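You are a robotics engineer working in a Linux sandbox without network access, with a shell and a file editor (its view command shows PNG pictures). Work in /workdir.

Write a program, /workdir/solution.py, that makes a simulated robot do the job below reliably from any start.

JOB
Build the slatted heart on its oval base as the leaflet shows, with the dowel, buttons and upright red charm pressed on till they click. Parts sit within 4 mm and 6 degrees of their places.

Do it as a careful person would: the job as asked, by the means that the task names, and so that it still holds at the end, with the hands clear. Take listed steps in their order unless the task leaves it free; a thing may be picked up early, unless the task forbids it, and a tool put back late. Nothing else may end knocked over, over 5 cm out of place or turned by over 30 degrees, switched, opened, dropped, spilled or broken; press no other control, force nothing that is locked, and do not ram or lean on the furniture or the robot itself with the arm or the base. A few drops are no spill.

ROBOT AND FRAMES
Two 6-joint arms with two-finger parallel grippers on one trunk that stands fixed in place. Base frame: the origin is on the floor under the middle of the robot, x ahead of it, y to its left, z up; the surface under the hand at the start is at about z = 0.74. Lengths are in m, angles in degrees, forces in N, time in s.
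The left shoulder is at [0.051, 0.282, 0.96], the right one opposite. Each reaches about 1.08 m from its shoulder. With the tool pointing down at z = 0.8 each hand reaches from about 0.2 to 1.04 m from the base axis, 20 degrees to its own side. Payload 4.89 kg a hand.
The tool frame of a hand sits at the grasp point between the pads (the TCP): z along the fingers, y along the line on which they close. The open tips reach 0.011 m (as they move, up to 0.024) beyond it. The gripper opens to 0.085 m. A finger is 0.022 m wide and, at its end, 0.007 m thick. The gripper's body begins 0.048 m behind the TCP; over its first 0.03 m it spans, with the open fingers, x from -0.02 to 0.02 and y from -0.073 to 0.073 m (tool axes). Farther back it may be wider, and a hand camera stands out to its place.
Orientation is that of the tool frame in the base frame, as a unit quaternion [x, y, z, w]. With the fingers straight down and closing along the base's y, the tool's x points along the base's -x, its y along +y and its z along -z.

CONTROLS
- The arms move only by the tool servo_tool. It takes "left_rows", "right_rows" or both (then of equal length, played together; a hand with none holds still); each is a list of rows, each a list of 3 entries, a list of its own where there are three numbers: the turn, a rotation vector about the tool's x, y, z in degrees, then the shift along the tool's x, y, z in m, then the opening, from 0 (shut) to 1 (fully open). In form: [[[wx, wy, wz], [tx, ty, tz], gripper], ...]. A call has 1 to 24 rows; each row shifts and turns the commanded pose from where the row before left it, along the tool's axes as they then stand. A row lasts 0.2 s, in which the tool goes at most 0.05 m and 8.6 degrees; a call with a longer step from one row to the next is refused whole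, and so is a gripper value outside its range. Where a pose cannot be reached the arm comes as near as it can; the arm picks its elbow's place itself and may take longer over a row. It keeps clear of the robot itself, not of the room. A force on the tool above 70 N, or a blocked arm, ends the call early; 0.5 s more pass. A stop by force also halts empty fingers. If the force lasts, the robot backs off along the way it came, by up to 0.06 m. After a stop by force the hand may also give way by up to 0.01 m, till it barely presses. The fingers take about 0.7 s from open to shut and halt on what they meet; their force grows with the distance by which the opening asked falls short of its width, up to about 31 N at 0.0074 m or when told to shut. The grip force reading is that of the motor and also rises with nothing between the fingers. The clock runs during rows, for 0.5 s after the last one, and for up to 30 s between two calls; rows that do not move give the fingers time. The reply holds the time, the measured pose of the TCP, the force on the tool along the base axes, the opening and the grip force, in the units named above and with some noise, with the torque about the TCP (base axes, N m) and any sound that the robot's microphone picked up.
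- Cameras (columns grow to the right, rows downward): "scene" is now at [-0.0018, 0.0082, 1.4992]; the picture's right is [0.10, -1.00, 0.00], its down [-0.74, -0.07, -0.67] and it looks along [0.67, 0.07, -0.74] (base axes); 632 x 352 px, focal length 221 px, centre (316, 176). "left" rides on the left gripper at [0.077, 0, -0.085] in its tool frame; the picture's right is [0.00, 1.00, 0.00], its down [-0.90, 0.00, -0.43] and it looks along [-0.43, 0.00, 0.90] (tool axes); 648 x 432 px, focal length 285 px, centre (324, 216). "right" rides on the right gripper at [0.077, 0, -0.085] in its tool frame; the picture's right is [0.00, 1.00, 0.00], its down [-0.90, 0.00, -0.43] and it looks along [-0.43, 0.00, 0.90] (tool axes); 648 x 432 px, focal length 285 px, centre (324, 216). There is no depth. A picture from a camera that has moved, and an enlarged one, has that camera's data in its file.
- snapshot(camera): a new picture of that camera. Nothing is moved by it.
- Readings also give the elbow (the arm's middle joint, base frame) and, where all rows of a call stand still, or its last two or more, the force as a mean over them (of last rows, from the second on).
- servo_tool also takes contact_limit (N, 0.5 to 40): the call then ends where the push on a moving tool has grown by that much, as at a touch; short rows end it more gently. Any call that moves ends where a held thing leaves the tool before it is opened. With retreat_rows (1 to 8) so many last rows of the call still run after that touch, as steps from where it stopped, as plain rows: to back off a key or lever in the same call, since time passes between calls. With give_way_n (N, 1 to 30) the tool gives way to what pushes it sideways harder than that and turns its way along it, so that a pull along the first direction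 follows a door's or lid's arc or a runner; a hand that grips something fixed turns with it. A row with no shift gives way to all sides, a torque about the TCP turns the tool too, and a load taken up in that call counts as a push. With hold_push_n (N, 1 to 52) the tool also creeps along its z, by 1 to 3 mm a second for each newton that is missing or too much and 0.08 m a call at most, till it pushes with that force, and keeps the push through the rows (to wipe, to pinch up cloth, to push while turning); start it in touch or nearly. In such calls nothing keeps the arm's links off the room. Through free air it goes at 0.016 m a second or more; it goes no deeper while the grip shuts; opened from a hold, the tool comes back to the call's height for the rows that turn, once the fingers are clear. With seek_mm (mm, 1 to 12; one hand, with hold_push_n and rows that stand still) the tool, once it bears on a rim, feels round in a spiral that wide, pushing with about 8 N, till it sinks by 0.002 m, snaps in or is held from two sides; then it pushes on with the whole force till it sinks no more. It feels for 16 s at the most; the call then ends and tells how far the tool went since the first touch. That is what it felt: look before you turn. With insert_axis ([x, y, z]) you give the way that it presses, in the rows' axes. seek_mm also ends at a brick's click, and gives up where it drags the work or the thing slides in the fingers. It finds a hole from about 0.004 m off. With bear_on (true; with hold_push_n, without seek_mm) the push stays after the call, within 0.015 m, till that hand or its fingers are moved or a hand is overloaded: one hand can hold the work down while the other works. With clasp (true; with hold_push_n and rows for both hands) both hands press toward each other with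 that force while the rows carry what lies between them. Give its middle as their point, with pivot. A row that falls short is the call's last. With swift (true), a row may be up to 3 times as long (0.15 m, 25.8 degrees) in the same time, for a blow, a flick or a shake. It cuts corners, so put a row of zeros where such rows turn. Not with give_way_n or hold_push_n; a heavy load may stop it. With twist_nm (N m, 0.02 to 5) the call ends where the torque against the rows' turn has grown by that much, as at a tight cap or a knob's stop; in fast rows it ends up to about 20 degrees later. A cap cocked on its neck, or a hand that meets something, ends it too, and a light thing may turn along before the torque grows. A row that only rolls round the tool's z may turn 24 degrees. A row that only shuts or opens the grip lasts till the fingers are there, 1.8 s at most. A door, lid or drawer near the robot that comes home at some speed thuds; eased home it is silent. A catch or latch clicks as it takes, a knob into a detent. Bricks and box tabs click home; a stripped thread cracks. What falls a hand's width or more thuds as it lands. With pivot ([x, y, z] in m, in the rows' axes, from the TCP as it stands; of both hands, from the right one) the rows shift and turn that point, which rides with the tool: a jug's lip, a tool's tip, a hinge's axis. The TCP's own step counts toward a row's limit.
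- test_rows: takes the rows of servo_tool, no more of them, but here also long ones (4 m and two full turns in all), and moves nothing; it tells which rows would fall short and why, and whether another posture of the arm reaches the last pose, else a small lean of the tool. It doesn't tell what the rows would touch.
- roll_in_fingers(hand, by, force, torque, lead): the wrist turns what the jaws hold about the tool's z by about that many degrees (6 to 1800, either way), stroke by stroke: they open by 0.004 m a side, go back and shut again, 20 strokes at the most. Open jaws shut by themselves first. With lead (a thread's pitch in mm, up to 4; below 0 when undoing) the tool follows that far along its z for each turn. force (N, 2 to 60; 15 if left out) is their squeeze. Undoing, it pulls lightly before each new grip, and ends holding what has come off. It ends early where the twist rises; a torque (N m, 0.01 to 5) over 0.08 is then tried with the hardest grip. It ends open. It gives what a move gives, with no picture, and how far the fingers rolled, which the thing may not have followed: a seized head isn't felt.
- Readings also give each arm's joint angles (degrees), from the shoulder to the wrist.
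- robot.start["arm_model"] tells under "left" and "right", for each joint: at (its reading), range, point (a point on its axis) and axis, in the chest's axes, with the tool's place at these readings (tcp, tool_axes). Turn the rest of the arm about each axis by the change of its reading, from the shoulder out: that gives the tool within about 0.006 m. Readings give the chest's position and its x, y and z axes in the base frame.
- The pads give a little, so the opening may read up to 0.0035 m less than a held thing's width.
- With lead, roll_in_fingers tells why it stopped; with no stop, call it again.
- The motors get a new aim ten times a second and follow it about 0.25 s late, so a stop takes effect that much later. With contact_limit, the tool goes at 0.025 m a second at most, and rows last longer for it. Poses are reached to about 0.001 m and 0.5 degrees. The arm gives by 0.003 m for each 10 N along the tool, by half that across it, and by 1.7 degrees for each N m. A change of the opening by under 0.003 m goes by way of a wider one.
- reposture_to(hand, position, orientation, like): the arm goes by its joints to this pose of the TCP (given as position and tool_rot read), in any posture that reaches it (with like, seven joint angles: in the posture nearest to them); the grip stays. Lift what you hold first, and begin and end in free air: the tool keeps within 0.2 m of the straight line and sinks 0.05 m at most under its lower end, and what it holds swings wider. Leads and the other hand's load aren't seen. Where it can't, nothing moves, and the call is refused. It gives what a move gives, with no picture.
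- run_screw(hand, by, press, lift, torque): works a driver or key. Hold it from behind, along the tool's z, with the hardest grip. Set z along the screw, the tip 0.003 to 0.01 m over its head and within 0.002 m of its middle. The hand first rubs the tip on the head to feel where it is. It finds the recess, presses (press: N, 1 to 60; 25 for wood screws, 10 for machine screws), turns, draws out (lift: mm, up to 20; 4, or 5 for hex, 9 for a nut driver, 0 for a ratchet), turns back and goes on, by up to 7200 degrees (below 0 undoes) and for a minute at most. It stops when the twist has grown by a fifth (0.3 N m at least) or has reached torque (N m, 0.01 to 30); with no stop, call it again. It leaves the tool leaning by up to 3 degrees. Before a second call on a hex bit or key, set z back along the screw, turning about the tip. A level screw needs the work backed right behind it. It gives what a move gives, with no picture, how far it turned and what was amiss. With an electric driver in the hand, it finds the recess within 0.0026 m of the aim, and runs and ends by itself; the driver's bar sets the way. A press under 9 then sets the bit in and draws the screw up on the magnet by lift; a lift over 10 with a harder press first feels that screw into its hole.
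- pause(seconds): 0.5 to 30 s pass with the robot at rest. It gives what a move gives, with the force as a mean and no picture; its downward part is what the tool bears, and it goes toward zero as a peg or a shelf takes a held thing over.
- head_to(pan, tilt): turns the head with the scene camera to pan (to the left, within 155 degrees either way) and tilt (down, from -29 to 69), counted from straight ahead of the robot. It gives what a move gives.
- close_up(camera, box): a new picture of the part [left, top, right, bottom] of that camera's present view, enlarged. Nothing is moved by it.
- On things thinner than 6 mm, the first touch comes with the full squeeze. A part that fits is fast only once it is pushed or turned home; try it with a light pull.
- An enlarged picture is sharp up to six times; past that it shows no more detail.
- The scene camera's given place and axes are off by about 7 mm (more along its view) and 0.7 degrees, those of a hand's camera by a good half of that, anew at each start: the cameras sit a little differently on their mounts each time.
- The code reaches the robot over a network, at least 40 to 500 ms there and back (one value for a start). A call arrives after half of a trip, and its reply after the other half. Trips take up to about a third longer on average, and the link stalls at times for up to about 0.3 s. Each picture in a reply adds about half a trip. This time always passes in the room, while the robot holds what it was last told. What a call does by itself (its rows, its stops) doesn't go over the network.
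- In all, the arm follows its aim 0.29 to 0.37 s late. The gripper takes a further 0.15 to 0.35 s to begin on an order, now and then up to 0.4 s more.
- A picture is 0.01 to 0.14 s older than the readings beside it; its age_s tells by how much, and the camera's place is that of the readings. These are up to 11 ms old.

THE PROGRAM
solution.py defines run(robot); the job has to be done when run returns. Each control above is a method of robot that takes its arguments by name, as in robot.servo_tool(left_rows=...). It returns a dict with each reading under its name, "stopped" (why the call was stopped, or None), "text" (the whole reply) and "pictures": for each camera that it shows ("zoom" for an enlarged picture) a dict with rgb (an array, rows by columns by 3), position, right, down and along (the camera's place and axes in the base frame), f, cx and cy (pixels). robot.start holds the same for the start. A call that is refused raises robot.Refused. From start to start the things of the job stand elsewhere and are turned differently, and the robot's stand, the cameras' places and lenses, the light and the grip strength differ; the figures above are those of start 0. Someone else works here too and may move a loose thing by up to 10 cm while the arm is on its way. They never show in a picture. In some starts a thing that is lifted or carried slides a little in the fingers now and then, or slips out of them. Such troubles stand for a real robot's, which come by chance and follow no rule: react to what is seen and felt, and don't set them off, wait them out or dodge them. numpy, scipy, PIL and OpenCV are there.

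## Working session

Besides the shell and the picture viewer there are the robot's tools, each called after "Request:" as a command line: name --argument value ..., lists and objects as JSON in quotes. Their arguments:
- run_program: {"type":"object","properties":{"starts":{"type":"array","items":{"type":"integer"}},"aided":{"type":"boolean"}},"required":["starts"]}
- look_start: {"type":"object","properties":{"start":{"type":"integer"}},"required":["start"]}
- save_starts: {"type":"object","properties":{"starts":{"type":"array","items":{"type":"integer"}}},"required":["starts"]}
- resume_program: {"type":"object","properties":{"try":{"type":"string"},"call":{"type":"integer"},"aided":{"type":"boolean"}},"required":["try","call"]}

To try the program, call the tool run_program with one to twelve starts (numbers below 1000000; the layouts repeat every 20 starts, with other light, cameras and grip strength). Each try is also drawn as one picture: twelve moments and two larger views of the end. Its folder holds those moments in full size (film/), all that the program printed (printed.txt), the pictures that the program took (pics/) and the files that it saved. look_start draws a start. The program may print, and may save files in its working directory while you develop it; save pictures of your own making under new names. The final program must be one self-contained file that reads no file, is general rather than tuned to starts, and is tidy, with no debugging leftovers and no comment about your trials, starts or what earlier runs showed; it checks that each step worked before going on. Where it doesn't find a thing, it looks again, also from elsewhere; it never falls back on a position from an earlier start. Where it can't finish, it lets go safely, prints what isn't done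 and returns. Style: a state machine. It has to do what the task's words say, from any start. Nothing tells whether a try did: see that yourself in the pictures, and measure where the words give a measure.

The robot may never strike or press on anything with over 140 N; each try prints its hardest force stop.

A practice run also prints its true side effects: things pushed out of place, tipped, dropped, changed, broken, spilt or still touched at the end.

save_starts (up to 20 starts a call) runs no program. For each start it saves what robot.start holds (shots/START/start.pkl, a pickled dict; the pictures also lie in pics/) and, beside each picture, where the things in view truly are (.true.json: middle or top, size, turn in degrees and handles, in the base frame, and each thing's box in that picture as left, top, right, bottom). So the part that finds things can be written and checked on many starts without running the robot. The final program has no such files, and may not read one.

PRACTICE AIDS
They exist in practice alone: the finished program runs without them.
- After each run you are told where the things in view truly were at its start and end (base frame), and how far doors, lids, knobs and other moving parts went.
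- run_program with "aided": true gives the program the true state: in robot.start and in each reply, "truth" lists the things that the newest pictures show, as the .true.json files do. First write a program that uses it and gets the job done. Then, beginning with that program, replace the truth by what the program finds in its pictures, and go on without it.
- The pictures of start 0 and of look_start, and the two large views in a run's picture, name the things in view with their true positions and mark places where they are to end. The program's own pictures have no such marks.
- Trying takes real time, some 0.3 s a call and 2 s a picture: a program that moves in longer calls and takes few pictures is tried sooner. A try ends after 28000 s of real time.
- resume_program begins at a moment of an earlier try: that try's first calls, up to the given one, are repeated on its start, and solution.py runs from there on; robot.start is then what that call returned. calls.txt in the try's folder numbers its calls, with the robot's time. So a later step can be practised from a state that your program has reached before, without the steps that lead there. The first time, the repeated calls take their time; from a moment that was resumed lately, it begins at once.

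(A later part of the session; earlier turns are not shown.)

```bash
cd /workdir; cat dev/src/50_cell.py
```

```text
# -------------------------------------------------------------------- skills

SURVEY_POSES = {hand: [downward((x, y, 1180), 180, tilt) for x, tilt in ((640, -8), (370, 0))]
                for hand, y in zip(HANDS, (200, -260))}
AIM_OFFSETS = ((0, 0), (0, 0), (1.6, 0), (-1.6, 0), (0, 1.6), (0, -1.6))
UNSEEN = box((150, 1400), (-800, 800), (TABLE, 1020))
LOOK_DIRECTIONS = [(side, tilt) for tilt in (0, -20, 20, -40) for side in (180, 135, 225, 90, 270)]


class Missing(Trouble):
    """A thing is not where it was last known to be."""

    def __init__(self, kind, point):
        super().__init__(f"the {kind.name} is not where it was")
        self.kind, self.point = kind, point


class NoWay(Trouble):
    """An arm cannot get to a posture."""


class Cell:
    """Both arms and what is known of the table, with the skills that the job is made of."""

    def __init__(self, robot):
        self.link = Link(robot)
        self.arms = self.link.arms
        self.scene, self.steadier, self.steady_pose, self.strained = None, None, None, False
        self.shunned, self.searches, self.bumps, self.wary = [], 0, 0, False

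    def other(self, arm):
        return self.arms[OTHER[arm.hand]]

    def free_arms(self, point):
        """The arms that do not steady the frame, the one on the point's side first."""
        arms = sorted(self.arms.values(), key=lambda arm: (arm.hand == "left") != (point[1] > 0))
        return [arm for arm in arms if arm is not self.steadier]

    def planner(self, arm, scene=None):
        other = self.other(arm)
        return Planner(scene or self.scene, arm.hand, other.balls() if other is self.steadier else None)

    # Getting about.

    def route(self, arm, joints, margin):
        """A free way to the posture. Nothing may pass between empty fingers; a load stays over the table if it can."""
        boxes = self.scene.obstacles() if self.scene else [UNSEEN]
        between_fingers = box((-9, 9), (-arm.gap / 2, arm.gap / 2), (-40, fingertip(arm.gap)))
        load = Thing(arm.held, arm.hold).boxes() if arm.held else [between_fingers]
        space = Space(arm.hand, arm.gap, boxes, self.other(arm).balls(), load)
        if arm.held:
            ends = forward(arm.hand, [arm.joints, joints])[0][:, :3, 3]
            space.fence = (np.minimum((self.scene.edge + 70, self.scene.low[1], TABLE), ends.min(0) - 12),
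                           np.maximum(np.r_[self.scene.high + (80, 0), TABLE + 340], ends.max(0) + 40))
            path = space.route(arm.joints, joints, margin)
            if path:
                return path
            space.fence = None
        return space.route(arm.joints, joints, margin)

    def move(self, arm, joints):
        """Takes the arm to a posture; where it stalls or has bumped into something, it gives a wider berth."""
        if not arm.held and abs(arm.gap - arm.opening) > 4:
            arm.set_gap(arm.opening)
        for margin in (14, 28, 38)[min(self.bumps, 2):]:
            if np.abs(arm.joints - joints).max() < 0.5:
                return
            path = self.route(arm, joints, margin) or self.route(arm, joints, 6)
            if path is None:
                raise NoWay(f"the {arm.hand} arm finds no free way")
            stopped = arm.travel(path)
            self.check_hold(arm)
            if stopped != FELL_SHORT:
                break
        if stopped:
            self.bumps += 1
            raise Trouble(stopped)

    def park(self, arm):
        self.move(arm, PARKED[arm.hand])

    def go(self, arm, joints):
        if self.other(arm) is not self.steadier:
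            self.park(self.other(arm))
        self.move(arm, joints)

    def check_hold(self, arm):
        if arm.held and arm.gap < arm.held_gap - 4:
            lost, arm.held = Thing(arm.held, arm.pose @ arm.hold), None
            if lost.kind is STAND:
                self.scene.loose.append(Thing(STAND, flat(*place(lost.pose)[:2], TABLE, heading(lost.pose))))
            raise Missing(lost.kind, place(lost.pose))

    # Looking.

    def cover(self, arm, view, depth=np.inf, layers=()):
        """Where the arms, what the hand holds and these layers hide what lies at this depth."""
        balls = self.other(arm).balls()
        canvas = draw_balls(view, balls[view.depth(balls[:, :3]) < depth], gripper_cover(view))
        layers = [*layers, *Thing(arm.held, view.tool @ arm.hold).layers()] if arm.held else layers
        if layers:
            canvas[cv2.dilate(draw(view, layers, np.eye(4))[0], np.ones((11, 11))) > 0] = 255
        return canvas

    def look(self, arm):
        view = arm.view()
        return view, self.cover(arm, view)

    def face(self, arm, point, distance, first=0):
        """Turns the hand's camera on a point from above; returns whether the arm could."""
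        first %= len(LOOK_DIRECTIONS)
        joints = self.planner(arm).look_at(point, distance, LOOK_DIRECTIONS[first:] + LOOK_DIRECTIONS[:first])
        if joints is None:
            return False
        if not arm.held:
            arm.opening = FULL_GAP
        try:
            self.go(arm, joints)
        except NoWay:
            return False
        return True

    def search(self, kinds, near=None):
        """Looks over the table, from the given place outward, till no part of these kinds is lacking.
        A search that comes to nothing is followed by one from other directions."""
        scene = self.scene
        front, right, (back, left) = scene.edge + 40, scene.low[1], scene.high
        points = [np.array([x, y, TABLE]) for x in (back + 60, (front + back) / 2, front + 20)
                  for y in np.linspace(right + 20, left - 40, 4)]
        if near is not None:
            points = sorted([np.r_[near[:2], TABLE], *points], key=lambda point: length(point - near))
        for point in points:
            if near is None and not any(map(scene.lacks, kinds)):
                return
            near = None
            for arm in self.free_arms(point)[::1 - 2 * (self.searches % 2)]:
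                if self.face(arm, point, 380, 7 * self.searches):
                    scene.update(*self.look(arm))
                    break
        self.searches += 1

    def locate(self, arm, thing):
        """Measures a thing on the table from close by."""
        kind, scene = thing.kind, self.scene
        in_holder = kind is DOWEL and scene.dowel_in_holder
        anchor = flat(*place(thing.pose), heading(thing.pose))
        lying = np.eye(4) if in_holder else inverse(anchor) @ thing.pose
        corners = points_of(thing.layers())
        view = arm.view(corners[corners[:, 2] < TABLE + 100], 22 if kind in SMALL_PARTS else 16)
        nearer = [layer for other in scene.loose + scene.built for layer in other.layers()
                  if other is not thing and other.kind is not HOLDER and length((other.middle - thing.middle)[:2]) < 200]
        nearer += [layer.moved(tray.pose) for tray in scene.trays for layer in TRAY_WALLS]
        nearer = [layer for layer in nearer if points_of([layer])[:, 2].max() > thing.middle[2]
                  and view.depth(points_of([layer])).min() > 15]
        cover = self.cover(arm, view, view.depth(thing.middle), nearer)
        layers = HOLDER.layers + [ROD] if in_holder else [layer.moved(lying) for layer in kind.layers]
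        turns = {CHARM: (0, -14, 14), PURPLE: (0, 180), DOWEL: (0, -12, 12) if in_holder else (0,)}.get(kind, (0,))
        spread = (8, 8, 0.01, 0.01, 0.01, 0 if kind.round and abs(lying[2, 2]) > 0.9 else 6)
        found = best_fit([(view, layers, cover)], [anchor @ turn(Z, angle) for angle in turns], spread, 12)
        found.pose = found.pose @ lying
        convincing = 0.55 if kind is STAND else 0.9 if kind in SLATS and self.wary else 0.75
        if found.support < 0.8 and in_holder:
            leans = [found.pose @ turn(X, a) @ turn(Y, b) for a, b in itertools.product((0, -11, 11), repeat=2)]
            found = better(found, best_fit([(view, [ROD], cover)], leans, (1.5, 1.5, 1, 3, 3, 3), 0))
        elif found.support < convincing and thing not in scene.built:
            found = better(found, self.examine(arm, thing))
        if found.support < 0.55:
            scene.forget(thing)
            raise Missing(kind, thing.middle)
        scene.displace(thing, found.pose)
        if kind in SMALL_PARTS:
            scene.measure_trays(view, self.cover(arm, view, view.depth(thing.middle)))
        if kind.turning_grips and thing.rest != 1 and shows_hole(view, thing.middle + 6.5 * Z) != (thing.rest == 2):
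            thing.pose = thing.pose @ shift(0, 0, 13) @ turn(Y, 180)

    def examine(self, arm, thing):
        """Finds from two pictures in which rest, how high and how aslant a thing has come to lie."""
        kind, looks, near = thing.kind, [], arm.aim
        for pose in (near @ shift(0, 0, -45), near):
            arm.slide(pose, 15, still=2)
            view = arm.view(points_of(thing.layers()), 22)
            looks.append((view, self.cover(arm, view, view.depth(thing.middle))))
        anchor = thing.pose @ inverse(kind.rests[thing.rest])
        level = self.scene.level(kind, thing.middle)
        slant = {BUTTON: 1, CHARM: 3, BEAD: 15}.get(kind, 8)
        leans = [np.eye(4)] + [turn(axis, angle) for axis in (X, Y) for angle in (-20, 20) if kind in SLATS]
        fits = []
        for number, rest in enumerate(kind.rests):
            sights, faces = ([(view, [layer.moved(rest) for layer in layers], cover) for view, cover in looks]
                             for layers in (kind.layers, kind.face or kind.layers))
            yaws = kind.headings(number, 30) if kind in SMALL_PARTS else heading(anchor) + np.array([0, -8, 8, 180])
            rough = max((fit(sights, flat(*place(anchor)[:2], level, yaw), (8, 8, 3, slant / 3, slant / 3, 15), 12)
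                         for yaw in yaws), key=lambda found: found.support)
            toward = place(looks[1][0].camera) - place(rough.pose)
            guesses = [shift(toward * rise / toward[2]) @ rough.pose @ lean for rise in (0, 7, 14, -7) for lean in leans]
            fits.append(best_fit(faces, guesses, (8, 8, 6, slant, slant, 10), 6))
            fits[-1].pose = fits[-1].pose @ rest
            sunk = level - points_of(Thing(kind, fits[-1].pose).layers())[:, 2].min()
            fits[-1].support -= 0.3 * (sunk > (10 if level > TABLE + 10 else 2.5))
        best = max(fits, key=lambda found: found.support)
        for level in (level, self.scene.level(BUTTON, thing.middle)) if kind in SLATS else ():
            if best.pose[2, 2] > np.cos(np.radians(6)) and abs(best.pose[2, 3] - level) < 1.5:
                best.pose = flat(*place(best.pose)[:2], level, heading(best.pose))
        return best

    def lies_face_down(self, slat):
        """Whether the slat with the charm's peg plainly shows no peg at either end."""
        arm = next((arm for arm in self.free_arms(slat.middle) if self.face(arm, slat.middle, 300)), None)
        if arm is None:
            return False
        self.locate(arm, slat)
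        view = arm.view(points_of(slat.layers()), 10)
        return all(is_plain(view, slat.pose, x) for x in (-CHARM_X, CHARM_X))

    def find_stand(self, arms):
        """Measures the stand from above with the first of the arms that can look there; returns that arm."""
        stand = self.scene.stand
        for arm, first in itertools.product(arms, (0, 0, 7)):
            if self.face(arm, place(stand.pose), 380, first):
                try:
                    self.locate(arm, stand)
                    return arm
                except Missing:
                    self.scene.spot_stand(*self.look(arm))
        raise Trouble("the stand cannot be seen")

    def twist(self, arm):
        """How many degrees the frame is turned against the stand; None if that does not show."""
        frame = self.scene.find_built(FRAME)
        if not self.face(arm, place(frame.pose), 330):
            return None
        riders = self.scene.riders(frame)
        view = arm.view(points_of(self.scene.shown(riders, riders)), 15)
        layers = [layer.moved(inverse(frame.pose)) for thing in riders for layer in thing.layers()]
        square_on = self.scene.stand.pose @ FRAME_SEAT.pose
        found = best_fit([(view, layers, self.cover(arm, view, 330))], [square_on], (3, 0.5, 3, 0.5, 5, 0.5), 8)
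        return abs(difference(square_on, found.pose)[4]) if found.support > 0.35 else None

    def measure_hold(self, arm, knocked):
        """Corrects how the part sits in the fingers. The camera judges depth poorly, so that is
        left as it was unless the part has plainly slid; upright parts slide along their axis."""
        tip = np.array([0, 0, fingertip(arm.gap) - 5])
        upright = arm.held in (DOWEL, BEAD)
        axis = -arm.hold[:3, 2] if upright else tip - place(arm.mount)
        anchor = shift(tip) @ turn(Y, np.degrees(np.arctan2(axis[0], axis[2])))
        part = Thing(arm.held, inverse(anchor) @ arm.hold)
        corners = points_of(part.layers())
        view = arm.view(apply(arm.pose @ anchor, corners[length(corners) < 130]), 10)
        sights = [(view, part.layers(), gripper_cover(view))]
        guess = view.tool @ anchor
        if upright:
            spread = (0.05, 0.5, 3, 0.1, 2 if knocked else 0.02, 0.1)
            best = best_fit(sights, [guess @ shift(0, 0, slide) for slide in (0, 4, 8)], spread, 0)
            slid = best.support < 0.7
        else:
            best = fit(sights, guess, (3, 0.5, 0.05, 0.1, 0.3, 0.1))
            slid = abs(difference(guess, best.pose)[0]) > 0.8
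        guesses = [guess @ shift(way) for way in ((0, 0, 0), (0, 0, 5), (-5, 0, 0), (5, 0, 0))]
        if slid or best.support < 0.85 and not upright:
            loose = best_fit(sights, guesses, (3, 0.5, 3, 0.1, 1, 0.1), 5)
            best = loose if slid and not upright else better(best, loose)
        if best.support < 0.7 and arm.held in SLATS:
            best = better(best, best_fit(sights, guesses, (4, 2, 3, 3, 2, 3), 8))
        if best.support > 0.6:
            arm.hold = inverse(view.tool) @ best.pose @ part.pose

    def measure_host(self, arm, seat):
        """Measures what the held part goes on: first all of it, then the seat enlarged."""
        host = self.scene.host(seat)
        back = inverse(host.pose)
        riders = self.scene.riders(host)
        spread = (6, 0.5, 6, 0.5, 4, 0.5) if seat.in_front else (8, 8, 0.01, 0.1, 0.1, 5)
        if seat.kind is FRAME:
            spread = (8, 0.01, 0.01, 0.01, 0.01, 0.01)
        view = arm.view(points_of(self.scene.shown(riders, riders)), 10)
        cover = self.cover(arm, view, view.depth(place(host.pose)) - 30)
        layers = [layer.moved(back) for layer in self.scene.shown(riders, riders)]
        whole = best_fit([(view, layers, cover)], [host.pose], spread, 10)
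        if whole.support < 0.45:
            raise Missing(host.kind, place(host.pose))
        self.scene.displace(host, whole.pose)

        mouth = seat.out(host.pose, seat.travel)
< truncated lines 284-309 >
...oints).max() < 17:
                return self.grasp(arm, plan)
        raise Trouble(f"the {thing.kind.name} cannot be gripped like that where it lies")

    def grasp(self, arm, plan, away=Z):
        thing, goal, width = plan.thing, plan.stroke.pose, plan.grip.width
        ahead = goal @ shift(0, 0, -APPROACH)
        arm.opening = plan.stroke.gap
        arm.slide(ahead)
        near = goal @ shift(0, 0, -min(width, 30) - 4)
        arm.slide(near, 15, still=1)
        arm.settle(near, free=goal[:3, 2])
        short = arm.feel(goal, 6, 3)
        if short < (DEEP_GRIP + 0.5 if thing.kind in SLATS and plan.grip.cost < SHALLOW_COST else 2):
            arm.set_gap(width - 10)
        if abs(arm.gap + 0.5 - width) > 3.5:
            self.shunned.append(plan.grip)
            arm.set_gap(plan.stroke.gap)
            arm.slide(ahead, 15)
            raise Missing(thing.kind, thing.middle)
        arm.take(thing.kind, inverse(arm.pose) @ thing.pose, plan.grip)
        self.scene.loose = self.scene.without(thing).loose
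        self.scene.dowel_in_holder &= thing.kind is not DOWEL
        if away is not None:
            arm.slide(shift(18 * away) @ arm.aim, 6)
            arm.slide(shift((APPROACH - 18) * away) @ arm.aim, 21)
            self.check_hold(arm)

    def release(self, arm, gap):
        """Lets go of what the hand holds and draws the hand back."""
        arm.held = None
        arm.set_gap(gap)
        arm.slide(arm.aim @ shift(0, 0, -20), 10)
        arm.slide(arm.aim @ shift(0, 0, 20 - APPROACH), 20, still=1)

    def put(self, arm, spots):
        """Lays what the hand holds on the first of these spots that it can reach."""
        planner = self.planner(arm)
        for spot in spots:
            thing = Thing(arm.held, spot)
            stroke = planner.put(thing, arm.hold, arm.width)
            if stroke:
                break
        else:
            raise Trouble(f"there is no place to lay the {arm.held.name}")
        self.go(arm, stroke.joints)
        arm.slide(shift(0, 0, 16) @ stroke.pose, 15, still=1)
        arm.settle(shift(0, 0, 16) @ stroke.pose, free=Z)
        arm.feel(shift(0, 0, -0.5) @ stroke.pose, 5, 2)
        self.check_hold(arm)
        self.scene.loose.append(thing)
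        self.release(arm, stroke.gap)
        return thing

    def empty_hands(self):
        for arm in self.arms.values():
            if arm.held:
                held = Thing(arm.held, arm.pose @ arm.hold)
                self.put(arm, (spot for rest in range(len(held.kind.rests))
                               for spot in free_spots(self.scene, held, rest)[:90:2]))

    def relocate(self, thing, spots):
        """Moves a loose thing to the first of the spots that a hand can bring it to; None if there is none."""
        kind, hands = thing.kind, []
        for arm in self.free_arms(thing.middle):
            planner = self.planner(arm, self.scene.without(thing))
            grips = (kind.turning_grips if thing.rest else ()) or (*kind.grips, *kind.spare_grips)
            grips = [grip for grip in grips if planner.pick(thing, grip)]
            hands += [(arm, planner, grips)] if grips else []
        for spot in spots if hands else ():
            for arm, planner, grips in hands:
                puts = [(grip, planner.put(Thing(kind, spot), inverse(grip.pose), grip.width)) for grip in grips]
                if any(stroke for _, stroke in puts):
                    self.pick(arm, thing, [option for option in puts if option[1]])
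                    moved = self.put(arm, itertools.chain([spot], spots))
                    moved.handled = thing.handled
                    return moved
        return None

    def turn_over(self, giver, thing):
        """Passes a slat to the other hand, which takes it from its far face and lays it down."""
        kind, taker = thing.kind, self.other(giver)
        self.unsteady()
        self.pick(giver, thing, [(grip, Stroke(None, None, 0, 0)) for grip in (*kind.grips, *kind.spare_grips)])
        plans = meeting(self.scene, giver.hand, Thing(kind, giver.hold), giver.width)
        if not plans:
            raise Trouble("the hands cannot meet")
        offer, plan = plans
        self.go(giver, offer.joints)
        self.measure_hold(giver, False)
        taker.opening = plan.stroke.gap
        self.move(taker, plan.stroke.joints)
        plan.thing.pose = giver.pose @ giver.hold @ OTHER_FACE
        plan.stroke.pose = plan.thing.pose @ plan.grip.pose
        try:
            self.grasp(taker, plan, away=None)
        except Missing as missing:
            raise Trouble(f"the {kind.name} was not taken over") from missing
        self.release(giver, offer.gap)
        self.empty_hands()

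    def drag(self, thing):
        """Slides a thing that is hemmed in to where it can be gripped: by a shove, or pressed on its top."""
        looker = next((arm for arm in self.free_arms(thing.middle) if self.face(arm, thing.middle, 240)), None)
        if looker:
            self.locate(looker, thing)
        kind, offsets = thing.kind, list(itertools.islice(ways_out(self.scene, thing), 32))
        shove_first = kind in SMALL_PARTS or thing.handled % 3 == 0
        for shove in [*SHOVES, None] if shove_first else [None, *SHOVES]:
            for offset, arm in itertools.product(offsets, self.free_arms(thing.middle)):
                planner = self.planner(arm, self.scene.without(thing))
                stroke = planner.shove(thing, offset, *shove) if shove else planner.drag(thing, offset)
                moved = Thing(kind, shift(offset) @ thing.pose)
                if kind in SLATS and thing.pose[2, 2] < 0.999:
                    moved.pose = flat(*moved.middle[:2], self.scene.level(kind, moved.middle), heading(moved.pose))
                if stroke and any(planner.pick(moved, grip) for grip in (*kind.grips, *kind.turning_grips, *kind.spare_grips)):
                    return self.draw_along(arm, thing, stroke, offset, bool(shove))
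        raise Trouble(f"the {kind.name} cannot be moved")

    def draw_along(self, arm, thing, stroke, offset, from_behind):
        arm.opening = FULL_GAP
        self.go(arm, stroke.joints)
        known = thing.middle
        self.locate(arm, thing)
        touch = shift(thing.middle - known) @ stroke.pose
        arm.set_gap(0)
        arm.slide(shift(0, 0, 22) @ touch, 15, still=1)
        arm.settle(shift(0, 0, 22) @ touch, free=Z)
        if from_behind:
            if arm.feel(shift(0, 0, -0.5) @ touch, 3, 1.5) < 5:
                arm.slide(shift(offset + unit(offset)) @ arm.aim, 2, contact_limit=6)
                thing.pose = shift((place(arm.pose) - place(touch)) * (1, 1, 0)) @ thing.pose
        elif arm.feel(shift(0, 0, -4) @ touch, 2.5, 1.5) > 0.5:
            arm.follow([arm.aim] * 8 + straight(arm.aim, shift(1.2 * offset) @ arm.aim, 2.5), hold_push_n=4)
            thing.pose = shift(1.2 * offset) @ thing.pose
        arm.lift(APPROACH, 15)
        arm.set_gap(FULL_GAP)
        self.locate(arm, thing)

    def mount(self, arm, seat):
        """Brings the held part to its seat and leaves it there."""
        stroke = self.planner(arm).mount(seat, arm.hold, arm.width)
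        if not stroke:
            raise Trouble(f"the {seat.kind.name} cannot be mounted as it is held")
        self.go(arm, stroke.joints)
        clicks = self.link.clicks
        for attempt, (along, across) in enumerate(AIM_OFFSETS):
            if self.steadier:
                self.steadier.settle(self.steady_pose, 2)
            self.measure_hold(arm, attempt > 0)
            self.measure_host(arm, seat)
            seated = self.scene.host(seat).pose @ seat.pose
            goal = min((seated @ spin @ inverse(arm.hold) for spin in seat.kind.spins),
                       key=lambda pose: length(difference(arm.pose, pose)[3:]))
            outward = seated[:3, :3] @ seat.axis
            offset = along * goal[:3, 1] + across * np.cross(goal[:3, 1], outward)
            if self.insert(arm, seat, shift(offset) @ goal, outward):
                break
            arm.slide(shift((seat.travel + LOOK_GAP) * outward) @ goal, 10, still=1)
            self.check_hold(arm)
        else:
            raise Trouble(f"the {seat.kind.name} does not go on")
        if seat.clicks and self.link.clicks <= clicks:
            arm.press(outward, seat.force)
        self.release(arm, arm.width + 7)
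        if seat.kind in SLATS:
            arm.set_gap(0)
            if arm.gap > 3:
                arm.held, arm.held_gap = seat.kind, arm.gap
                self.measure_hold(arm, True)
                raise Trouble(f"the {seat.kind.name} has stayed in the hand")
        return self.link.clicks > clicks

    def insert(self, arm, seat, goal, outward):
        """Feels the part into its seat, as far as the fingers allow; returns whether it went in."""
        def left():
            return (place(arm.pose) - place(goal)) @ outward

        def advance(to, step):
            return left() < to + 1 or arm.feel(shift((to - left()) * outward) @ arm.aim, 5, step) < 1.8

        last = 2.0 if seat.clicks else 0.3
        if seat.kind in SLATS:
            tips = apply(inverse(arm.hold), [(x, 0, fingertip(arm.gap)) for x in (-10, 10)])
            last = max(2.0 - tips[:, 2].min(), 4.0)
            if last > seat.travel - 5.5:
                raise Trouble(f"the {seat.kind.name} has slid too deep into the fingers")
        before = shift((seat.travel + 7) * outward) @ goal
        arm.slide(before, 15, still=1)
        arm.settle(before, free=outward)
        clicks = self.link.clicks
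        if not advance(max(seat.travel - 8, last), 1) and left() > seat.travel - 4 and seat.kind not in SLATS:
            arm.seek(outward)
            self.strained = True
        if left() < seat.travel - 5 and advance(8, 4):
            advance(last, 1.5)
        self.check_hold(arm)
        return left() < min(last + 2.5, seat.travel - 4.5) or self.link.clicks > clicks

    def push_home(self, arm, seat, force):
        """Pushes a part that hangs in its seat with the shut fingers; returns whether it clicked."""
        seated = self.scene.host(seat).pose @ seat.pose
        outward, clicks = seated[:3, 2], self.link.clicks
        leading_corner = (-np.clip(40 * outward @ arm.aim[:3, 0], -8, 8), 0, fingertip(0))
        goal = shift(apply(seated, (0, 0, seat.kind.bulk[0].top)) - apply(arm.aim, leading_corner)) @ arm.aim
        arm.opening = 0.0
        arm.slide(shift(max((place(goal) - place(arm.aim)) @ outward + 30, 0) * outward) @ arm.aim, 15)
        arm.slide(shift(30 * outward) @ goal, 15, still=3)
        arm.slide(shift(14 * outward) @ goal, 10, still=1)
        arm.settle(shift(14 * outward) @ goal, 0.8, outward)
        arm.feel(shift(outward) @ goal, 3, 1.5)
        arm.press(outward, force)
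        arm.slide(shift(APPROACH * outward) @ goal, 15)
        arm.set_gap(FULL_GAP)
        return self.link.clicks > clicks

    def press_dowel(self, seat):
        """Presses the dowel into the base: on its top, or by the frame once that is on it."""
        if self.scene.find_built(FRAME):
            self.steady(self.steadier or self.arms["right"])
            self.steadier.press(Z, seat.force)
            self.steadier.slide(self.steady_pose, 2, still=1)
        else:
            self.push_home(self.find_stand(self.free_arms(place(self.scene.stand.pose))), seat, seat.force)

    def unhook(self, arm, seat):
        """Takes a slat back into the hand if it hangs from one peg only; returns whether it did."""
        seated = self.scene.host(seat).pose @ seat.pose
        view = arm.view()
        cover = self.cover(arm, view, view.depth(place(seated)) - 30)

        def hanging(x, angle, out=6, lean=3, spread=(1, 1, 1, 1, 1, 3), reach=1.5):
            guess = seated @ shift(x, 0, out) @ turn(Z, np.sign(x) * angle) @ turn(Y, np.sign(x) * lean)
            return fit([(view, Thing(seat.kind, shift(-x, 0, 0)).layers(), cover)], guess, spread, reach=reach)

        peg_x, swing = max(itertools.product((-PEG_X, PEG_X), range(5, 112, 3)), key=lambda way: hanging(*way).support)
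        found = max((hanging(peg_x, swing, out, lean, (1, 1, 2, 4, 2, 2), 2.5) for out in (0, 4, 8, 12) for lean in (0, 3, 6, 9)),
                    key=lambda found: found.support)
        if found.support < 0.6 or abs(difference(seated, found.pose)[5]) < 4:
            return False
        plan = self.planner(arm).unhook(Thing(seat.kind, found.pose @ shift(-peg_x, 0, 0)), seat, peg_x, arm.joints)
        if not plan:
            raise Trouble(f"the {seat.kind.name} hangs out of reach")
        arm.opening = plan.stroke.gap
        self.go(arm, plan.stroke.joints)
        try:
            self.grasp(arm, plan, seated[:3, 2])
        except Missing as missing:
            raise Trouble(f"the {seat.kind.name} was not caught") from missing
        return True

    def misfit(self, arm, seat):
        """Looks how far a part sits from its place and how far it is turned; None if it does not show.
        A part on the dowel can only be too high; if it shows to one side, the stand has slid."""
        host = self.scene.host(seat)
        thing = Thing(seat.kind, host.pose @ seat.pose)
        view = arm.view(points_of(thing.layers()), 14)
        layers = [ROD] if seat.kind is DOWEL else seat.kind.layers
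        sight = (view, layers, self.cover(arm, view, view.depth(place(thing.pose)) - 30))
        found = best_fit([sight], [thing.pose], (2, 2, 3, 0.3, 0.3, 0 if seat.kind.round else 3), 8)
        if found.support < 0.5:
            return None
        off = difference(thing.pose, found.pose)
        return length(off[:2]) if seat.in_front else abs(off[:3] @ seat.axis), length(off[3:])

    def steady(self, arm):
        """Takes hold of the frame from behind, so that parts can be pushed on it."""
        if self.steadier is arm and not self.strained:
            return
        self.unsteady()
        self.find_stand([arm])
        stroke = self.planner(arm).steady()
        if not stroke:
            raise Trouble("the frame cannot be held")
        arm.opening = stroke.gap
        self.go(arm, stroke.joints)
        near = stroke.pose @ shift(0, 0, -35)
        arm.slide(near, 15, still=1)
        arm.settle(near, free=near[:3, 2])
        if arm.feel(stroke.pose, 5, 4) > 2:
            arm.slide(stroke.pose @ shift(0, 0, -APPROACH), 15)
            raise Missing(STAND, place(self.scene.stand.pose))
        for gap in (75, 71, 67, 58):
            arm.set_gap(gap)
        self.steadier, self.steady_pose, self.strained = arm, arm.pose, False
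        if abs(arm.gap - 67.5) > 4.5:
            self.unsteady()
            raise Missing(STAND, place(self.scene.stand.pose))
        self.scene.displace(self.scene.find_built(FRAME), self.scene.stand.pose @ FRAME_SEAT.pose)

    def unsteady(self):
        if self.steadier:
            arm, self.steadier = self.steadier, None
            self.release(arm, FULL_GAP - 3)
```

```bash
cd /workdir; cat dev/src/60_job.py; cat dev/src/38_scene.py
```

```text
# --------------------------------------------------------- the state machine

SETBACKS = (Trouble, LookupError, ValueError, cv2.error)


class State(enum.Enum):
    CALIBRATE = "find how the hands' cameras sit"
    SURVEY = "find the trays, the leaflet and the parts"
    CHOOSE = "decide what comes next"
    ARRANGE = "make room and set the stand where both arms can work on it"
    SHIFT = "lay a part so that it can be gripped for mounting"
    TURN_OVER = "turn a slat face up"
    FETCH = "pick the next part up"
    MOUNT = "put the part in its place"
    PUSH = "push the part home"
    CHECK = "see that the part sits"
    REFASTEN = "press a part home that has come unclicked"
    RECOVER = "get straight after a setback"
    FINISH = "let go and look the heart over"
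    GIVE_UP = "let go safely and tell what is not done"
    DONE = "stop"


class Job:
    """Each state has a method of its name, which returns the state that follows."""
    PATIENCE = 12

    def __init__(self, robot):
        self.cell = Cell(robot)
        self.step, self.setbacks, self.trouble, self.site = 0, 0, None, None
        self.prospects, self.plan, self.arm = None, None, None
        self.clicked, self.pushes, self.posture, self.faults = False, 0, None, []
        self.fastened, self.suspects, self.clicks_due = [], None, 0

    @property
    def scene(self):
        return self.cell.scene

    @property
    def seat(self):
        return LEAFLET_ORDER[self.step]

    def run(self, state=State.CALIBRATE):
        while state is not State.DONE:
            try:
                state = getattr(self, state.name.lower())()
            except SETBACKS as trouble:
                print(f"Could not {state.value}: {trouble}.")
                self.trouble, self.setbacks, state = trouble, self.setbacks + 1, State.RECOVER
            if self.setbacks > self.PATIENCE and state is not State.DONE:
                state = State.GIVE_UP

    def calibrate(self):
        arms = self.cell.arms.values()
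        for arm in arms:
            arm.lift(1180 - arm.pose[2, 3], 45)
        for arm in arms:
            for pose in SURVEY_POSES[arm.hand]:
                self.cell.go(arm, joints_for(arm.hand, pose)[0])
                if arm.calibrate():
                    break
        return State.SURVEY

    def survey(self):
        looks = []
        for arm in reversed(self.cell.arms.values()):
            for pose in SURVEY_POSES[arm.hand]:
                aside = turn(Z, 12 * self.setbacks * (-1) ** self.setbacks)
                self.cell.go(arm, joints_for(arm.hand, pose @ aside)[0])
                looks.append(self.cell.look(arm))
        trays = find_trays(looks)
        if len(trays) < 2:
            raise Trouble("the trays do not show")
        leaflet = find_leaflet(looks, np.mean([place(tray.pose) for tray in trays], 0))
        self.cell.scene = Scene(trays, leaflet.pose, find_table_edge(looks, trays))
        for look in looks:
            self.scene.update(*look)
        self.cell.search((*PARTS, DOWEL))
        return State.CHOOSE

    def choose(self):
        if self.cell.link.clicks < self.clicks_due and not self.arm.held:
            return State.REFASTEN
        self.suspects = None
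        if self.step == len(LEAFLET_ORDER):
            return State.FINISH
        if self.step > 0 and not self.scene.built:
            return State.ARRANGE
        if self.seat.host is BASE and self.scene.lacks(BASE):
            raise Missing(BASE, None)
        if self.arm and self.arm.held is self.seat.kind:
            return State.MOUNT
        things = self.scene.all(self.seat.kind)
        if not things:
            raise Missing(self.seat.kind, None)
        self.prospects = Prospects(self.scene, self.seat)
        steadier = self.cell.steadier
        self.plan = self.prospects.best(things, steadier and OTHER[steadier.hand], enough=15)
        return State.FETCH if self.plan else State.SHIFT

    def arrange(self):
        scene = self.scene
        if self.site is None or blocked(scene, self.site):
            self.site = choose_site(scene, scene.stand)
        for thing, prospects in in_the_way(scene, self.site):
            self.clear_away(thing, prospects)
            return State.ARRANGE
        stand = self.cell.relocate(scene.stand, [self.site])
        if not stand:
            self.site = None
            raise Trouble("the stand cannot be set on its site")
        scene.loose.remove(stand)
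        scene.built.append(stand)
        self.setbacks = 0
        return State.CHOOSE

    def clear_away(self, thing, prospects):
        """Lays a thing where it can be fetched from, turns it a step toward its proper rest, or drags it free."""
        thing.handled += 1
        rest = thing.rest - 1 if thing.rest and thing.kind.turning_grips else 0
        spots = free_spots(prospects.scene, thing, rest)[:240:3]
        if not self.cell.relocate(thing, (spot for spot in spots if rest or prospects.best([Thing(thing.kind, spot)], enough=99))):
            self.cell.drag(thing)

    def shift(self):
        self.setbacks += 1
        self.cell.unsteady()
        self.clear_away(min(self.scene.all(self.seat.kind), key=lambda thing: thing.handled), self.prospects)
        return State.CHOOSE

    def turn_over(self):
        self.setbacks += 1
        self.cell.turn_over(self.arm, self.plan.thing)
        return State.CHOOSE

    def fetch(self):
        self.arm = self.cell.arms[self.plan.hand]
        if self.seat.kind is PURPLE and self.cell.lies_face_down(self.plan.thing):
            return State.TURN_OVER
        if self.seat.in_front:
            self.cell.steady(self.cell.other(self.arm))
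        elif self.seat.kind is FRAME:
            self.cell.find_stand([self.arm, self.cell.other(self.arm)])
        self.cell.pick(self.arm, self.plan.thing, self.prospects.grips(self.plan.hand)[1])
        return State.MOUNT

    def mount(self):
        if self.seat.in_front:
            self.cell.steady(self.cell.other(self.arm))
        self.clicked, self.pushes = self.cell.mount(self.arm, self.seat), 0
        self.posture = self.arm.joints
        return State.PUSH if self.seat.kind in SLATS else State.CHECK

    def push(self):
        if self.seat.in_front and not self.cell.steadier:
            self.cell.steady(self.cell.other(self.arm))
        self.cell.go(self.arm, self.posture)
        self.clicked = self.cell.push_home(self.arm, self.seat, self.seat.force + 3 * self.pushes)
        self.pushes += 1
        return State.CHECK

    def check(self):
        """A part sits once it has clicked; one that has no click must be seen in its place."""
        def in_place(misfit):
            return misfit is not None and misfit[0] < 4 and misfit[1] < 6

        seat, cell = self.seat, self.cell
        misfit = cell.misfit(self.arm, seat)
        if not self.clicked and not in_place(misfit):
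            cell.measure_host(self.arm, seat)
            misfit = cell.misfit(self.arm, seat)
            if seat.kind in SLATS and not in_place(misfit) and cell.unhook(self.arm, seat):
                self.setbacks, self.posture = self.setbacks + 1, None
                return State.MOUNT
            if misfit is None or seat.kind in SLATS and not in_place(misfit) and self.pushes > 1:
                self.posture = None
                raise Missing(seat.kind, place(self.scene.host(seat).pose))
        fits = self.clicked if seat.clicks else in_place(misfit)
        if not fits and seat.force and self.pushes < 3:
            return State.PUSH
        if seat.clicks:
            self.fastened.append((seat, self.arm, self.posture))
            self.clicks_due += 1
        elif not fits:
            self.faults.append(f"the {seat.kind.name} of step {self.step + 1} does not sit as it should")
        self.scene.build_in(seat)
        cell.shunned, cell.bumps, cell.wary = [], 0, False
        self.step, self.setbacks, self.posture = self.step + 1, 0, None
        return State.CHOOSE

    def refasten(self):
        """A click is lacking: presses the parts that have one again, the latest first, till it is heard."""
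        cell = self.cell
        if self.suspects is None:
            self.suspects = list(self.fastened)
        if not self.suspects:
            self.clicks_due = cell.link.clicks
            self.faults.append("a part has not clicked home")
            return State.CHOOSE
        seat, arm, posture = self.suspects.pop()
        if seat.kind is DOWEL:
            cell.press_dowel(seat)
        else:
            cell.steady(cell.other(arm))
            cell.go(arm, posture)
            cell.push_home(arm, seat, seat.force + 2)
        return State.CHOOSE

    def recover(self):
        trouble, cell = self.trouble, self.cell
        if self.scene is None:
            return State.SURVEY
        cell.wary = True
        if not isinstance(trouble, Missing):
            cell.empty_hands()
        elif trouble.kind is STAND or self.scene.find_built(trouble.kind) and not self.scene.still_needed(trouble.kind):
            cell.unsteady()
            cell.find_stand(cell.free_arms(place(self.scene.stand.pose)))
        else:
            if trouble.point is None:
                cell.unsteady()
            cell.search([trouble.kind], trouble.point)
        if self.posture is None:
            return State.CHOOSE
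        self.arm.opening = FULL_GAP
        cell.go(self.arm, self.posture)
        return State.CHECK

    def finish(self):
        cell = self.cell
        helper = cell.steadier or cell.other(self.arm)
        cell.unsteady()
        cell.find_stand([helper, self.arm])
        if (cell.twist(helper) or cell.twist(self.arm) or 0) > 3.5 and self.setbacks < 2:
            cell.steady(helper)
            raise Trouble("the frame was turned on its dowel and has been set square")
        if cell.link.clicks < self.clicks_due:
            return State.REFASTEN
        for arm in cell.arms.values():
            cell.park(arm)
        print("Not done: " + "; ".join(self.faults) + "." if self.faults else "The heart is built.")
        return State.DONE

    def give_up(self):
        cell = self.cell
        for let_go in (cell.empty_hands, cell.unsteady, *(lambda arm=arm: cell.park(arm) for arm in cell.arms.values())):
            try:
                let_go()
            except SETBACKS as trouble:
                print(f"Could not get clear: {trouble}.")
        undone = ", ".join(seat.kind.name for seat in LEAFLET_ORDER[self.step:]) or "the last look at the heart"
        print("Not done: " + "; ".join([undone, *self.faults]) + ".")
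        return State.DONE


def run(robot):
    Job(robot).run()
# ------------------------------------------------------ what is known of the table

class Scene:
    """The trays, the leaflet, the loose parts and the parts that are built in."""

    def __init__(self, trays, leaflet, edge):
        self.trays, self.leaflet, self.edge = trays, Thing(LEAFLET, leaflet), edge
        self.loose, self.built, self.dowel_in_holder = [], [], True
        corners = np.vstack([points_of(tray.layers()) for tray in trays])
        self.low, self.high = corners.min(0)[:2], corners.max(0)[:2]
        self.zone = np.array([(edge, self.low[1] - 230), self.high + (190, 110)])
        self.walls = [box((-500, 2000), (-2000, min(-610, self.low[1] - 270)), (0, 2000)),
                      box((leaflet[0, 3] + 170, 2000), (-2000, 2000), (0, 2000))]

    def all(self, kind):
        return [thing for thing in self.loose if thing.kind is kind]

    def find_built(self, kind):
        return next((thing for thing in self.built if thing.kind is kind), None)

    @property
    def rails(self):
        return Thing(RAILS, self.trays[1].pose)

    @property
    def stand(self):
        return self.find_built(STAND) or self.all(STAND)[0]

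    def host(self, seat):
        return self.find_built(seat.host) or (self.all(seat.host) or [self.stand])[0]

    def riders(self, host):
        """The host and the parts that move with it."""
        if host not in self.built:
            return [host]
        return self.built if host.kind is STAND else self.built[self.built.index(self.find_built(FRAME)):]

    def displace(self, host, pose):
        change = pose @ inverse(host.pose)
        for thing in self.riders(host):
            thing.pose = change @ thing.pose

    @staticmethod
    def shown(things, trusted):
        """The layers of parts that are built together, seen from the front. Slats and beads
        have some play, so their outlines count only if they are named as trusted."""
        layers = []
        for thing in things:
            layers += thing.layers(thing in trusted or thing.kind is BUTTON and trusted[0].kind is FRAME)
            if thing.kind in SLATS:
                layers.append(PEG_ENDS.moved(thing.pose, trusted[0].kind is FRAME))
        return layers

    def build_in(self, seat):
        host = self.host(seat)
        if seat.kind is DOWEL:
            host.kind = STAND
        else:
            self.built.append(Thing(seat.kind, host.pose @ seat.pose))

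    def forget(self, thing):
        standing_dowel = thing.kind in (DOWEL, HOLDER) and self.dowel_in_holder
        gone = self.all(DOWEL) + self.all(HOLDER) if standing_dowel else [thing]
        self.loose = [other for other in self.loose if other not in gone or other.kind is STAND]

    def without(self, thing):
        return self.with_heart(self.built, [other for other in self.loose if other is not thing])

    def with_heart(self, built, loose):
        """The same table with other parts on it, for planning ahead."""
        other = copy.copy(self)
        other.built, other.loose = built, loose
        return other

    def level(self, kind, point):
        """The height of what a thing of this kind would lie on there."""
        for tray in self.trays:
            if (np.abs(apply(inverse(tray.pose), point)[:2]) < (137, 157)).all():
                return TABLE + (13 if tray is self.trays[1] and kind in (*SLATS, FRAME) else 5)
        if self.built and kind in SMALL_PARTS and length(apply(inverse(self.stand.pose), point)[:2] / (79, 55)) < 1:
            return TABLE + 19
        return TABLE

    def obstacles(self, without=()):
        things = [*self.trays, self.rails, self.leaflet, *self.loose, *self.built]
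        return self.walls + [piece for thing in things if thing not in without for piece in thing.boxes()]

    @staticmethod
    def covers(view, things, above=0.0):
        """Where the things show, as far as they reach above this height."""
        layers = [layer for thing in things for layer in thing.layers() if points_of([layer])[:, 2].max() > above]
        return cv2.dilate(silhouette(view, layers), np.ones((5, 5))) > 0.2

    def update(self, view, cover):
        """Takes in a picture from above: drops what is plainly gone, adds what shows."""
        ground = view.on_level(np.indices(view.size).T, TABLE)
        hidden = (cover[::2, ::2] > 0) | (ground[..., 0] < self.edge + 5)
        if hidden.mean() > 0.95:
            return
        masks = colour_masks(view, hidden)
        on_stand = self.covers(view, self.built + self.all(STAND))
        masks["black"] &= ~on_stand
        hidden |= self.covers(view, [self.leaflet, *self.built], TABLE + 25)
        zone = ((ground[..., :2] > self.zone[0]) & (ground[..., :2] < self.zone[1])).all(2)
        zone &= (length(ground - place(view.camera)) < 760) & (view.depth(ground) > 0)
        clear = zone & ~hidden & ~self.covers(view, self.all(DOWEL) if self.dowel_in_holder else [])
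        clear[:12] = clear[-12:] = clear[:, :12] = clear[:, -12:] = False
        glare = (view.rgb.min(2) > 248)[zone].mean() > 0.3 if zone.any() else True
        for thing in [thing for thing in self.loose if thing.kind is not STAND and not glare]:
            shape = silhouette(view, thing.layers()) > 0.6
            if shape.any() and clear[shape].mean() > 0.9 and masks[thing.kind.colour][shape].mean() < 0.25:
                self.forget(thing)
        for kinds in ((BASE, BLACK, DOWEL), (WHITE,), (BLUE,), (PURPLE,), (CHARM,), (FRAME, HOLDER), (BEAD, BUTTON)):
            if FRAME in kinds:
                hidden |= self.covers(view, [self.rails, *self.all(PURPLE)]) | masks["black"]
            if BEAD in kinds:
                hidden |= self.covers(view, self.all(FRAME) + self.all(HOLDER))
            wanted = [kind for kind in kinds if self.still_needed(kind) and not (kind is DOWEL and self.dowel_in_holder)]
            for thing in spot(view, masks[kinds[0].colour], hidden | on_stand & (BLACK in kinds), zone, wanted, self.level):
                self.add(thing)

    def still_needed(self, kind):
        if kind in (BASE, DOWEL) and self.all(STAND) + self.built:
            return 0
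        return kind.count - sum(thing.kind is kind for thing in self.built)

    def lacks(self, kind):
        return len(self.all(kind)) < self.still_needed(kind)

    def add(self, thing):
        """Notes a sighting, unless a larger or better one stands for the same thing."""
        def overlap(small, large):
            return min(piece.distance(small.middle) for piece in large.boxes()) < 4

        rivals = [other for other in self.loose if other.kind is thing.kind and thing.kind.count == 1
                  or other.kind.colour == thing.kind.colour and (overlap(thing, other) or overlap(other, thing))]
        if any((rival.kind.round, -rival.quality) <= (thing.kind.round, -thing.quality) for rival in rivals):
            return
        known = next((rival for rival in rivals if rival.kind is thing.kind), thing)
        known.pose, known.quality = thing.pose, thing.quality
        self.loose = [other for other in self.loose if other not in rivals] + [known]
        if known.kind is HOLDER and self.dowel_in_holder:
            self.loose = [other for other in self.loose if other.kind is not DOWEL] + [Thing(DOWEL, known.pose)]

    def measure_trays(self, view, cover):
        """Corrects the places of the trays whose rims show in a close picture."""
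        near = [layer for thing in self.loose for layer in thing.layers() if view.depth(points_of([layer])).min() > 15]
        cover = np.maximum(cover, 255 * (cv2.dilate(draw(view, near, np.eye(4))[0], np.ones((11, 11))) > 0)).astype(np.uint8)
        for tray in self.trays:
            if len(outline_samples(view, TRAY.layers, tray.pose, cover)[0]) > 50:
                found = best_fit([(greenness(view), TRAY.layers, cover)], [tray.pose], (4, 4, 0.01, 0.01, 0.01, 0.3), 8)
                if found.support > 0.8:
                    tray.pose = flat(*place(found.pose)[:2], TABLE, heading(found.pose))

    def spot_stand(self, view, cover):
        """Looks for the stand's base anywhere near its last place."""
        stand = self.stand
        hidden = cover[::2, ::2] > 0
        masks = colour_masks(view, hidden)
        hidden |= masks["wood"] | masks["white"] | masks["blue"] | masks["purple"]
        zone = length(view.on_level(np.indices(view.size).T, TABLE + 10) - place(stand.pose)) < 240
        found = spot(view, masks["black"], hidden, zone, [BASE], lambda kind, point: TABLE)
        if found:
            pose = max(found, key=lambda thing: thing.quality).pose
            self.displace(stand, pose @ turn(Z, 180 * (abs(wrap(heading(pose) - heading(stand.pose))) > 90)))
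```

```bash
cd /workdir; grep -n "not where" runs/056_start34/log.txt | head -3; grep -v "^   #" runs/056_start34/log.txt | tail -120 | cut -c1-220
```

```text
98:Could not pick the next part up: the white slat is not where it was.
105:Could not pick the next part up: the white slat is not where it was.
112:Could not pick the next part up: the white slat is not where it was.
  fit10 #106 measure_host s0.85 d [ 0.51  4.09  0.    0.07  0.14 -0.48] at [550.3  47.7 740. ]
  fit11 #107 measure_host s0.59 d [-1.38 -0.17  0.    0.   -0.    0.  ] at [550.2  49.1 740. ]
== check step 1 #117 t189.4 cpu13
  fit12 #118 misfit s0.84 d [ 1.02 -0.21 -0.18  0.04 -0.38  0.  ] at [549.9  48.  765.4]
misfit [0.2 0.4]
== choose step 2 #118 t189.4 cpu13
== fetch step 2 #118 t189.4 cpu13
  fit13 #122 locate s0.84 d [-1.29 -1.24  0.    0.   -0.    0.  ] at [ 390.5 -473.6  740. ]
   gap 19.0 -> 0.0294
== mount step 2 #132 t214.6 cpu13
  fit14 #136 measure_hold s0.70 d [ 0.   -0.01 -0.33  0.01  0.    0.  ] at [547.7  53.  996.1]
  fit15 #136 measure_hold s0.98 d [ 1.56 -0.01 -0.57  0.01  0.46 -0.  ] at [547.7  51.4 996.4]
  fit16 #137 measure_host s0.84 d [1.72 0.12 0.   0.03 0.12 0.16] at [550.3  47.4 740. ]
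  fit17 #138 measure_host s0.60 d [-1.77 -0.13  0.    0.   -0.    0.  ] at [550.1  49.1 740. ]
== check step 2 #150 t249.4 cpu14
  fit18 #151 misfit s0.82 d [-1.96 -0.96 -0.   -0.   -0.33 -0.  ] at [549.1  50.9 788.6]
misfit [0.  0.3]
== choose step 3 #151 t249.4 cpu14
== fetch step 3 #151 t249.4 cpu14
  fit19 #155 locate s0.99 d [ 1.07 -0.4   0.   -0.    0.    0.  ] at [ 776.4 -299.7  740. ]
   gap 19.0 -> 0.028
== mount step 3 #162 t266.5 cpu14
  fit20 #165 measure_hold s0.98 d [ 0.02 -0.04 -0.38  0.02  0.   -0.  ] at [549.2  51.3 996.7]
  fit21 #166 measure_host s0.75 d [-0.34 -0.1   0.   -0.02  0.15  0.01] at [550.   49.5 740. ]
  fit22 #167 measure_host s0.61 d [-2.27 -0.22  0.    0.   -0.    0.  ] at [549.8  51.8 740. ]
== check step 3 #179 t295.5 cpu15
  fit23 #180 misfit s0.80 d [-0.94 -0.06 -0.2   0.04 -0.38 -0.  ] at [549.7  52.2 811.4]
misfit [0.2 0.4]
== choose step 4 #180 t295.5 cpu15
== fetch step 4 #180 t295.5 cpu15
  fit24 #184 locate s0.63 d [ 0.51 -0.5  -0.   -0.    0.   -0.21] at [549.3  51.2 740. ]
  fit25 #188 locate s0.82 d [-7.09 -7.49 -0.    0.   -0.    0.03] at [ 589.6 -220.1  745. ]
   gap 58.0 -> 0.0681
== mount step 4 #198 t324.5 cpu16
  fit26 #201 measure_hold s0.95 d [ 0.37 -0.01  0.03  0.04  0.01  0.1 ] at [ 546.3   48.9 1018.8]
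  fit27 #202 measure_host s1.00 d [-1.08 -0.   -0.    0.   -0.    0.  ] at [549.3  52.3 740. ]
  fit28 #203 measure_host s0.81 d [-0.08 -0.   -0.    0.    0.    0.  ] at [549.3  52.4 740. ]
== check step 4 #211 t363.9 cpu16
  fit29 #212 misfit s0.93 d [-7.55 -0.75  1.77 -0.03 -0.03  0.44] at [556.3  58.4 953.3]
misfit [0.7 0.4]
== choose step 5 #212 t363.9 cpu16
== fetch step 5 #212 t363.9 cpu16
  fit30 #217 locate s0.88 d [-6.5  -1.72 -0.   -0.    0.   -0.14] at [547.7  58.9 740. ]
   gap 58.0 -> 0.0679
  fit31 #229 locate s0.55 d [ 9.9   5.79 -0.    0.   -0.   -2.07] at [646.5 288.8 753. ]
  fit32 #233 examine s1.00 d [-1.76 -0.63  2.73  2.07  0.84  0.24] at [649.2 297.8 768.4]
Could not pick the next part up: the white slat is not where it was.
== recover step 5 #243 t418.5 cpu19
== choose step 5 #246 t423.8 cpu20
== fetch step 5 #246 t423.8 cpu20
  fit33 #249 locate s0.64 d [ 6.35  1.5   0.    0.    0.   -2.02] at [645.6 288.8 753. ]
  fit34 #253 examine s0.99 d [ 1.18 -0.79  5.31 -2.59  2.63  0.36] at [642.7 287.5 768.3]
Could not pick the next part up: the white slat is not where it was.
== recover step 5 #263 t451.0 cpu23
== choose step 5 #266 t455.9 cpu24
== fetch step 5 #266 t455.9 cpu24
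  fit35 #269 locate s0.53 d [ 6.43  1.31  0.    0.   -0.   -2.06] at [645.9 289.6 753. ]
  fit36 #273 examine s0.98 d [-1.47 -0.49  2.31  1.75  0.68  0.18] at [649.2 297.7 767.9]
Could not pick the next part up: the white slat is not where it was.
== recover step 5 #279 t478.5 cpu27
== choose step 5 #282 t483.9 cpu27
== fetch step 5 #282 t483.9 cpu27
  fit37 #285 locate s0.72 d [ 0.13 -0.1  -0.    0.    0.   -0.01] at [649.1 297.6 767.9]
  fit38 #289 examine s0.98 d [-1.85 -1.11  6.84 -2.21 -2.8  -0.43] at [649.1 297.6 768.4]
Could not pick the next part up: the white slat is not where it was.
== recover step 5 #298 t509.4 cpu30
== choose step 5 #301 t515.0 cpu30
== fetch step 5 #301 t515.0 cpu31
  fit39 #304 locate s0.53 d [ 5.7   2.25  0.   -0.   -0.   -2.07] at [646.2 289.1 753. ]
  fit40 #308 examine s0.96 d [-2.54 -0.92  3.34  2.33  0.98  0.31] at [649.3 299.5 766.6]
Could not pick the next part up: the white slat is not where it was.
== recover step 5 #314 t537.0 cpu33
== choose step 5 #317 t542.3 cpu33
== fetch step 5 #317 t542.3 cpu34
  fit41 #320 locate s0.64 d [ 5.91  2.04  0.    0.    0.   -2.03] at [645.8 288.7 753. ]
  fit42 #324 examine s0.99 d [ 1.15 -0.75  5.13 -3.08  2.69  0.35] at [642.8 287.4 768.2]
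Could not pick the next part up: the white slat is not where it was.
== recover step 5 #330 t565.6 cpu37
== choose step 5 #333 t570.5 cpu37
== fetch step 5 #333 t570.5 cpu38
  fit43 #336 locate s0.61 d [-5.28  2.68  0.   -0.   -0.   -2.07] at [647.3 301.  753. ]
  fit44 #340 examine s0.99 d [ 0.02 -0.51  0.7  -5.4   0.01  0.  ] at [642.9 289.4 769.4]
Could not pick the next part up: the white slat is not where it was.
== recover step 5 #347 t594.0 cpu40
== choose step 5 #350 t599.0 cpu41
== fetch step 5 #350 t599.0 cpu41
  fit45 #353 locate s0.62 d [-10.28   4.69  -0.    -0.     0.     0.09] at [649.  298.9 769.4]
  fit46 #357 examine s0.97 d [-1.67 -1.64  7.68 -1.85 -2.41 -0.46] at [649.  297.4 767.8]
Could not pick the next part up: the white slat is not where it was.
== recover step 5 #367 t625.6 cpu43
== choose step 5 #370 t630.9 cpu44
== fetch step 5 #370 t630.9 cpu44
  fit47 #373 locate s0.94 d [ 9.99 -5.14 -0.    0.   -0.   -0.1 ] at [642.5 288.2 767.8]
Could not pick the next part up: the white slat is not where it was.
== recover step 5 #383 t651.6 cpu44
== choose step 5 #386 t656.5 cpu45
== fetch step 5 #386 t656.5 cpu45
  fit48 #389 locate s0.80 d [-0.42  0.17 -0.    0.   -0.   -0.04] at [642.8 288.6 767.8]
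  fit49 #393 examine s0.99 d [ 1.67 -0.94  6.14 -1.42  2.08  0.32] at [642.4 287.6 768.3]
Could not pick the next part up: the white slat is not where it was.
== recover step 5 #403 t683.2 cpu47
== choose step 5 #406 t688.5 cpu48
== fetch step 5 #406 t688.5 cpu48
  fit50 #409 locate s0.79 d [-10.71   5.28  -0.     0.     0.     0.08] at [649.2 297.5 768.3]
  fit51 #413 examine s0.98 d [-1.72 -1.54  7.42 -2.38 -3.19 -0.63] at [649.2 297.6 768. ]
Could not pick the next part up: the white slat is not where it was.
== recover step 5 #423 t715.6 cpu51
== choose step 5 #426 t720.9 cpu52
== fetch step 5 #426 t720.9 cpu52
  fit52 #429 locate s0.95 d [10.13 -5.05 -0.    0.    0.   -0.03] at [642.8 288.3 768. ]
Could not pick the next part up: the white slat is not where it was.
== recover step 5 #437 t739.1 cpu52
== choose step 5 #440 t744.2 cpu53
== fetch step 5 #440 t744.2 cpu53
  fit53 #443 locate s0.80 d [-9.75  5.24 -0.    0.    0.    0.06] at [649.4 297.2 768. ]
  fit54 #447 examine s0.98 d [-1.12 -1.03  5.89 -2.49 -3.2  -0.53] at [649.4 297.8 768.3]
Could not pick the next part up: the white slat is not where it was.
== give_up step 5 #453 t767.1 cpu56
Not done: white slat, blue slat, purple slat, black slat, button, button, button, button, button, button, button, button, charm.
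END step 5 clicks 1 calls 458 t 779.3
```

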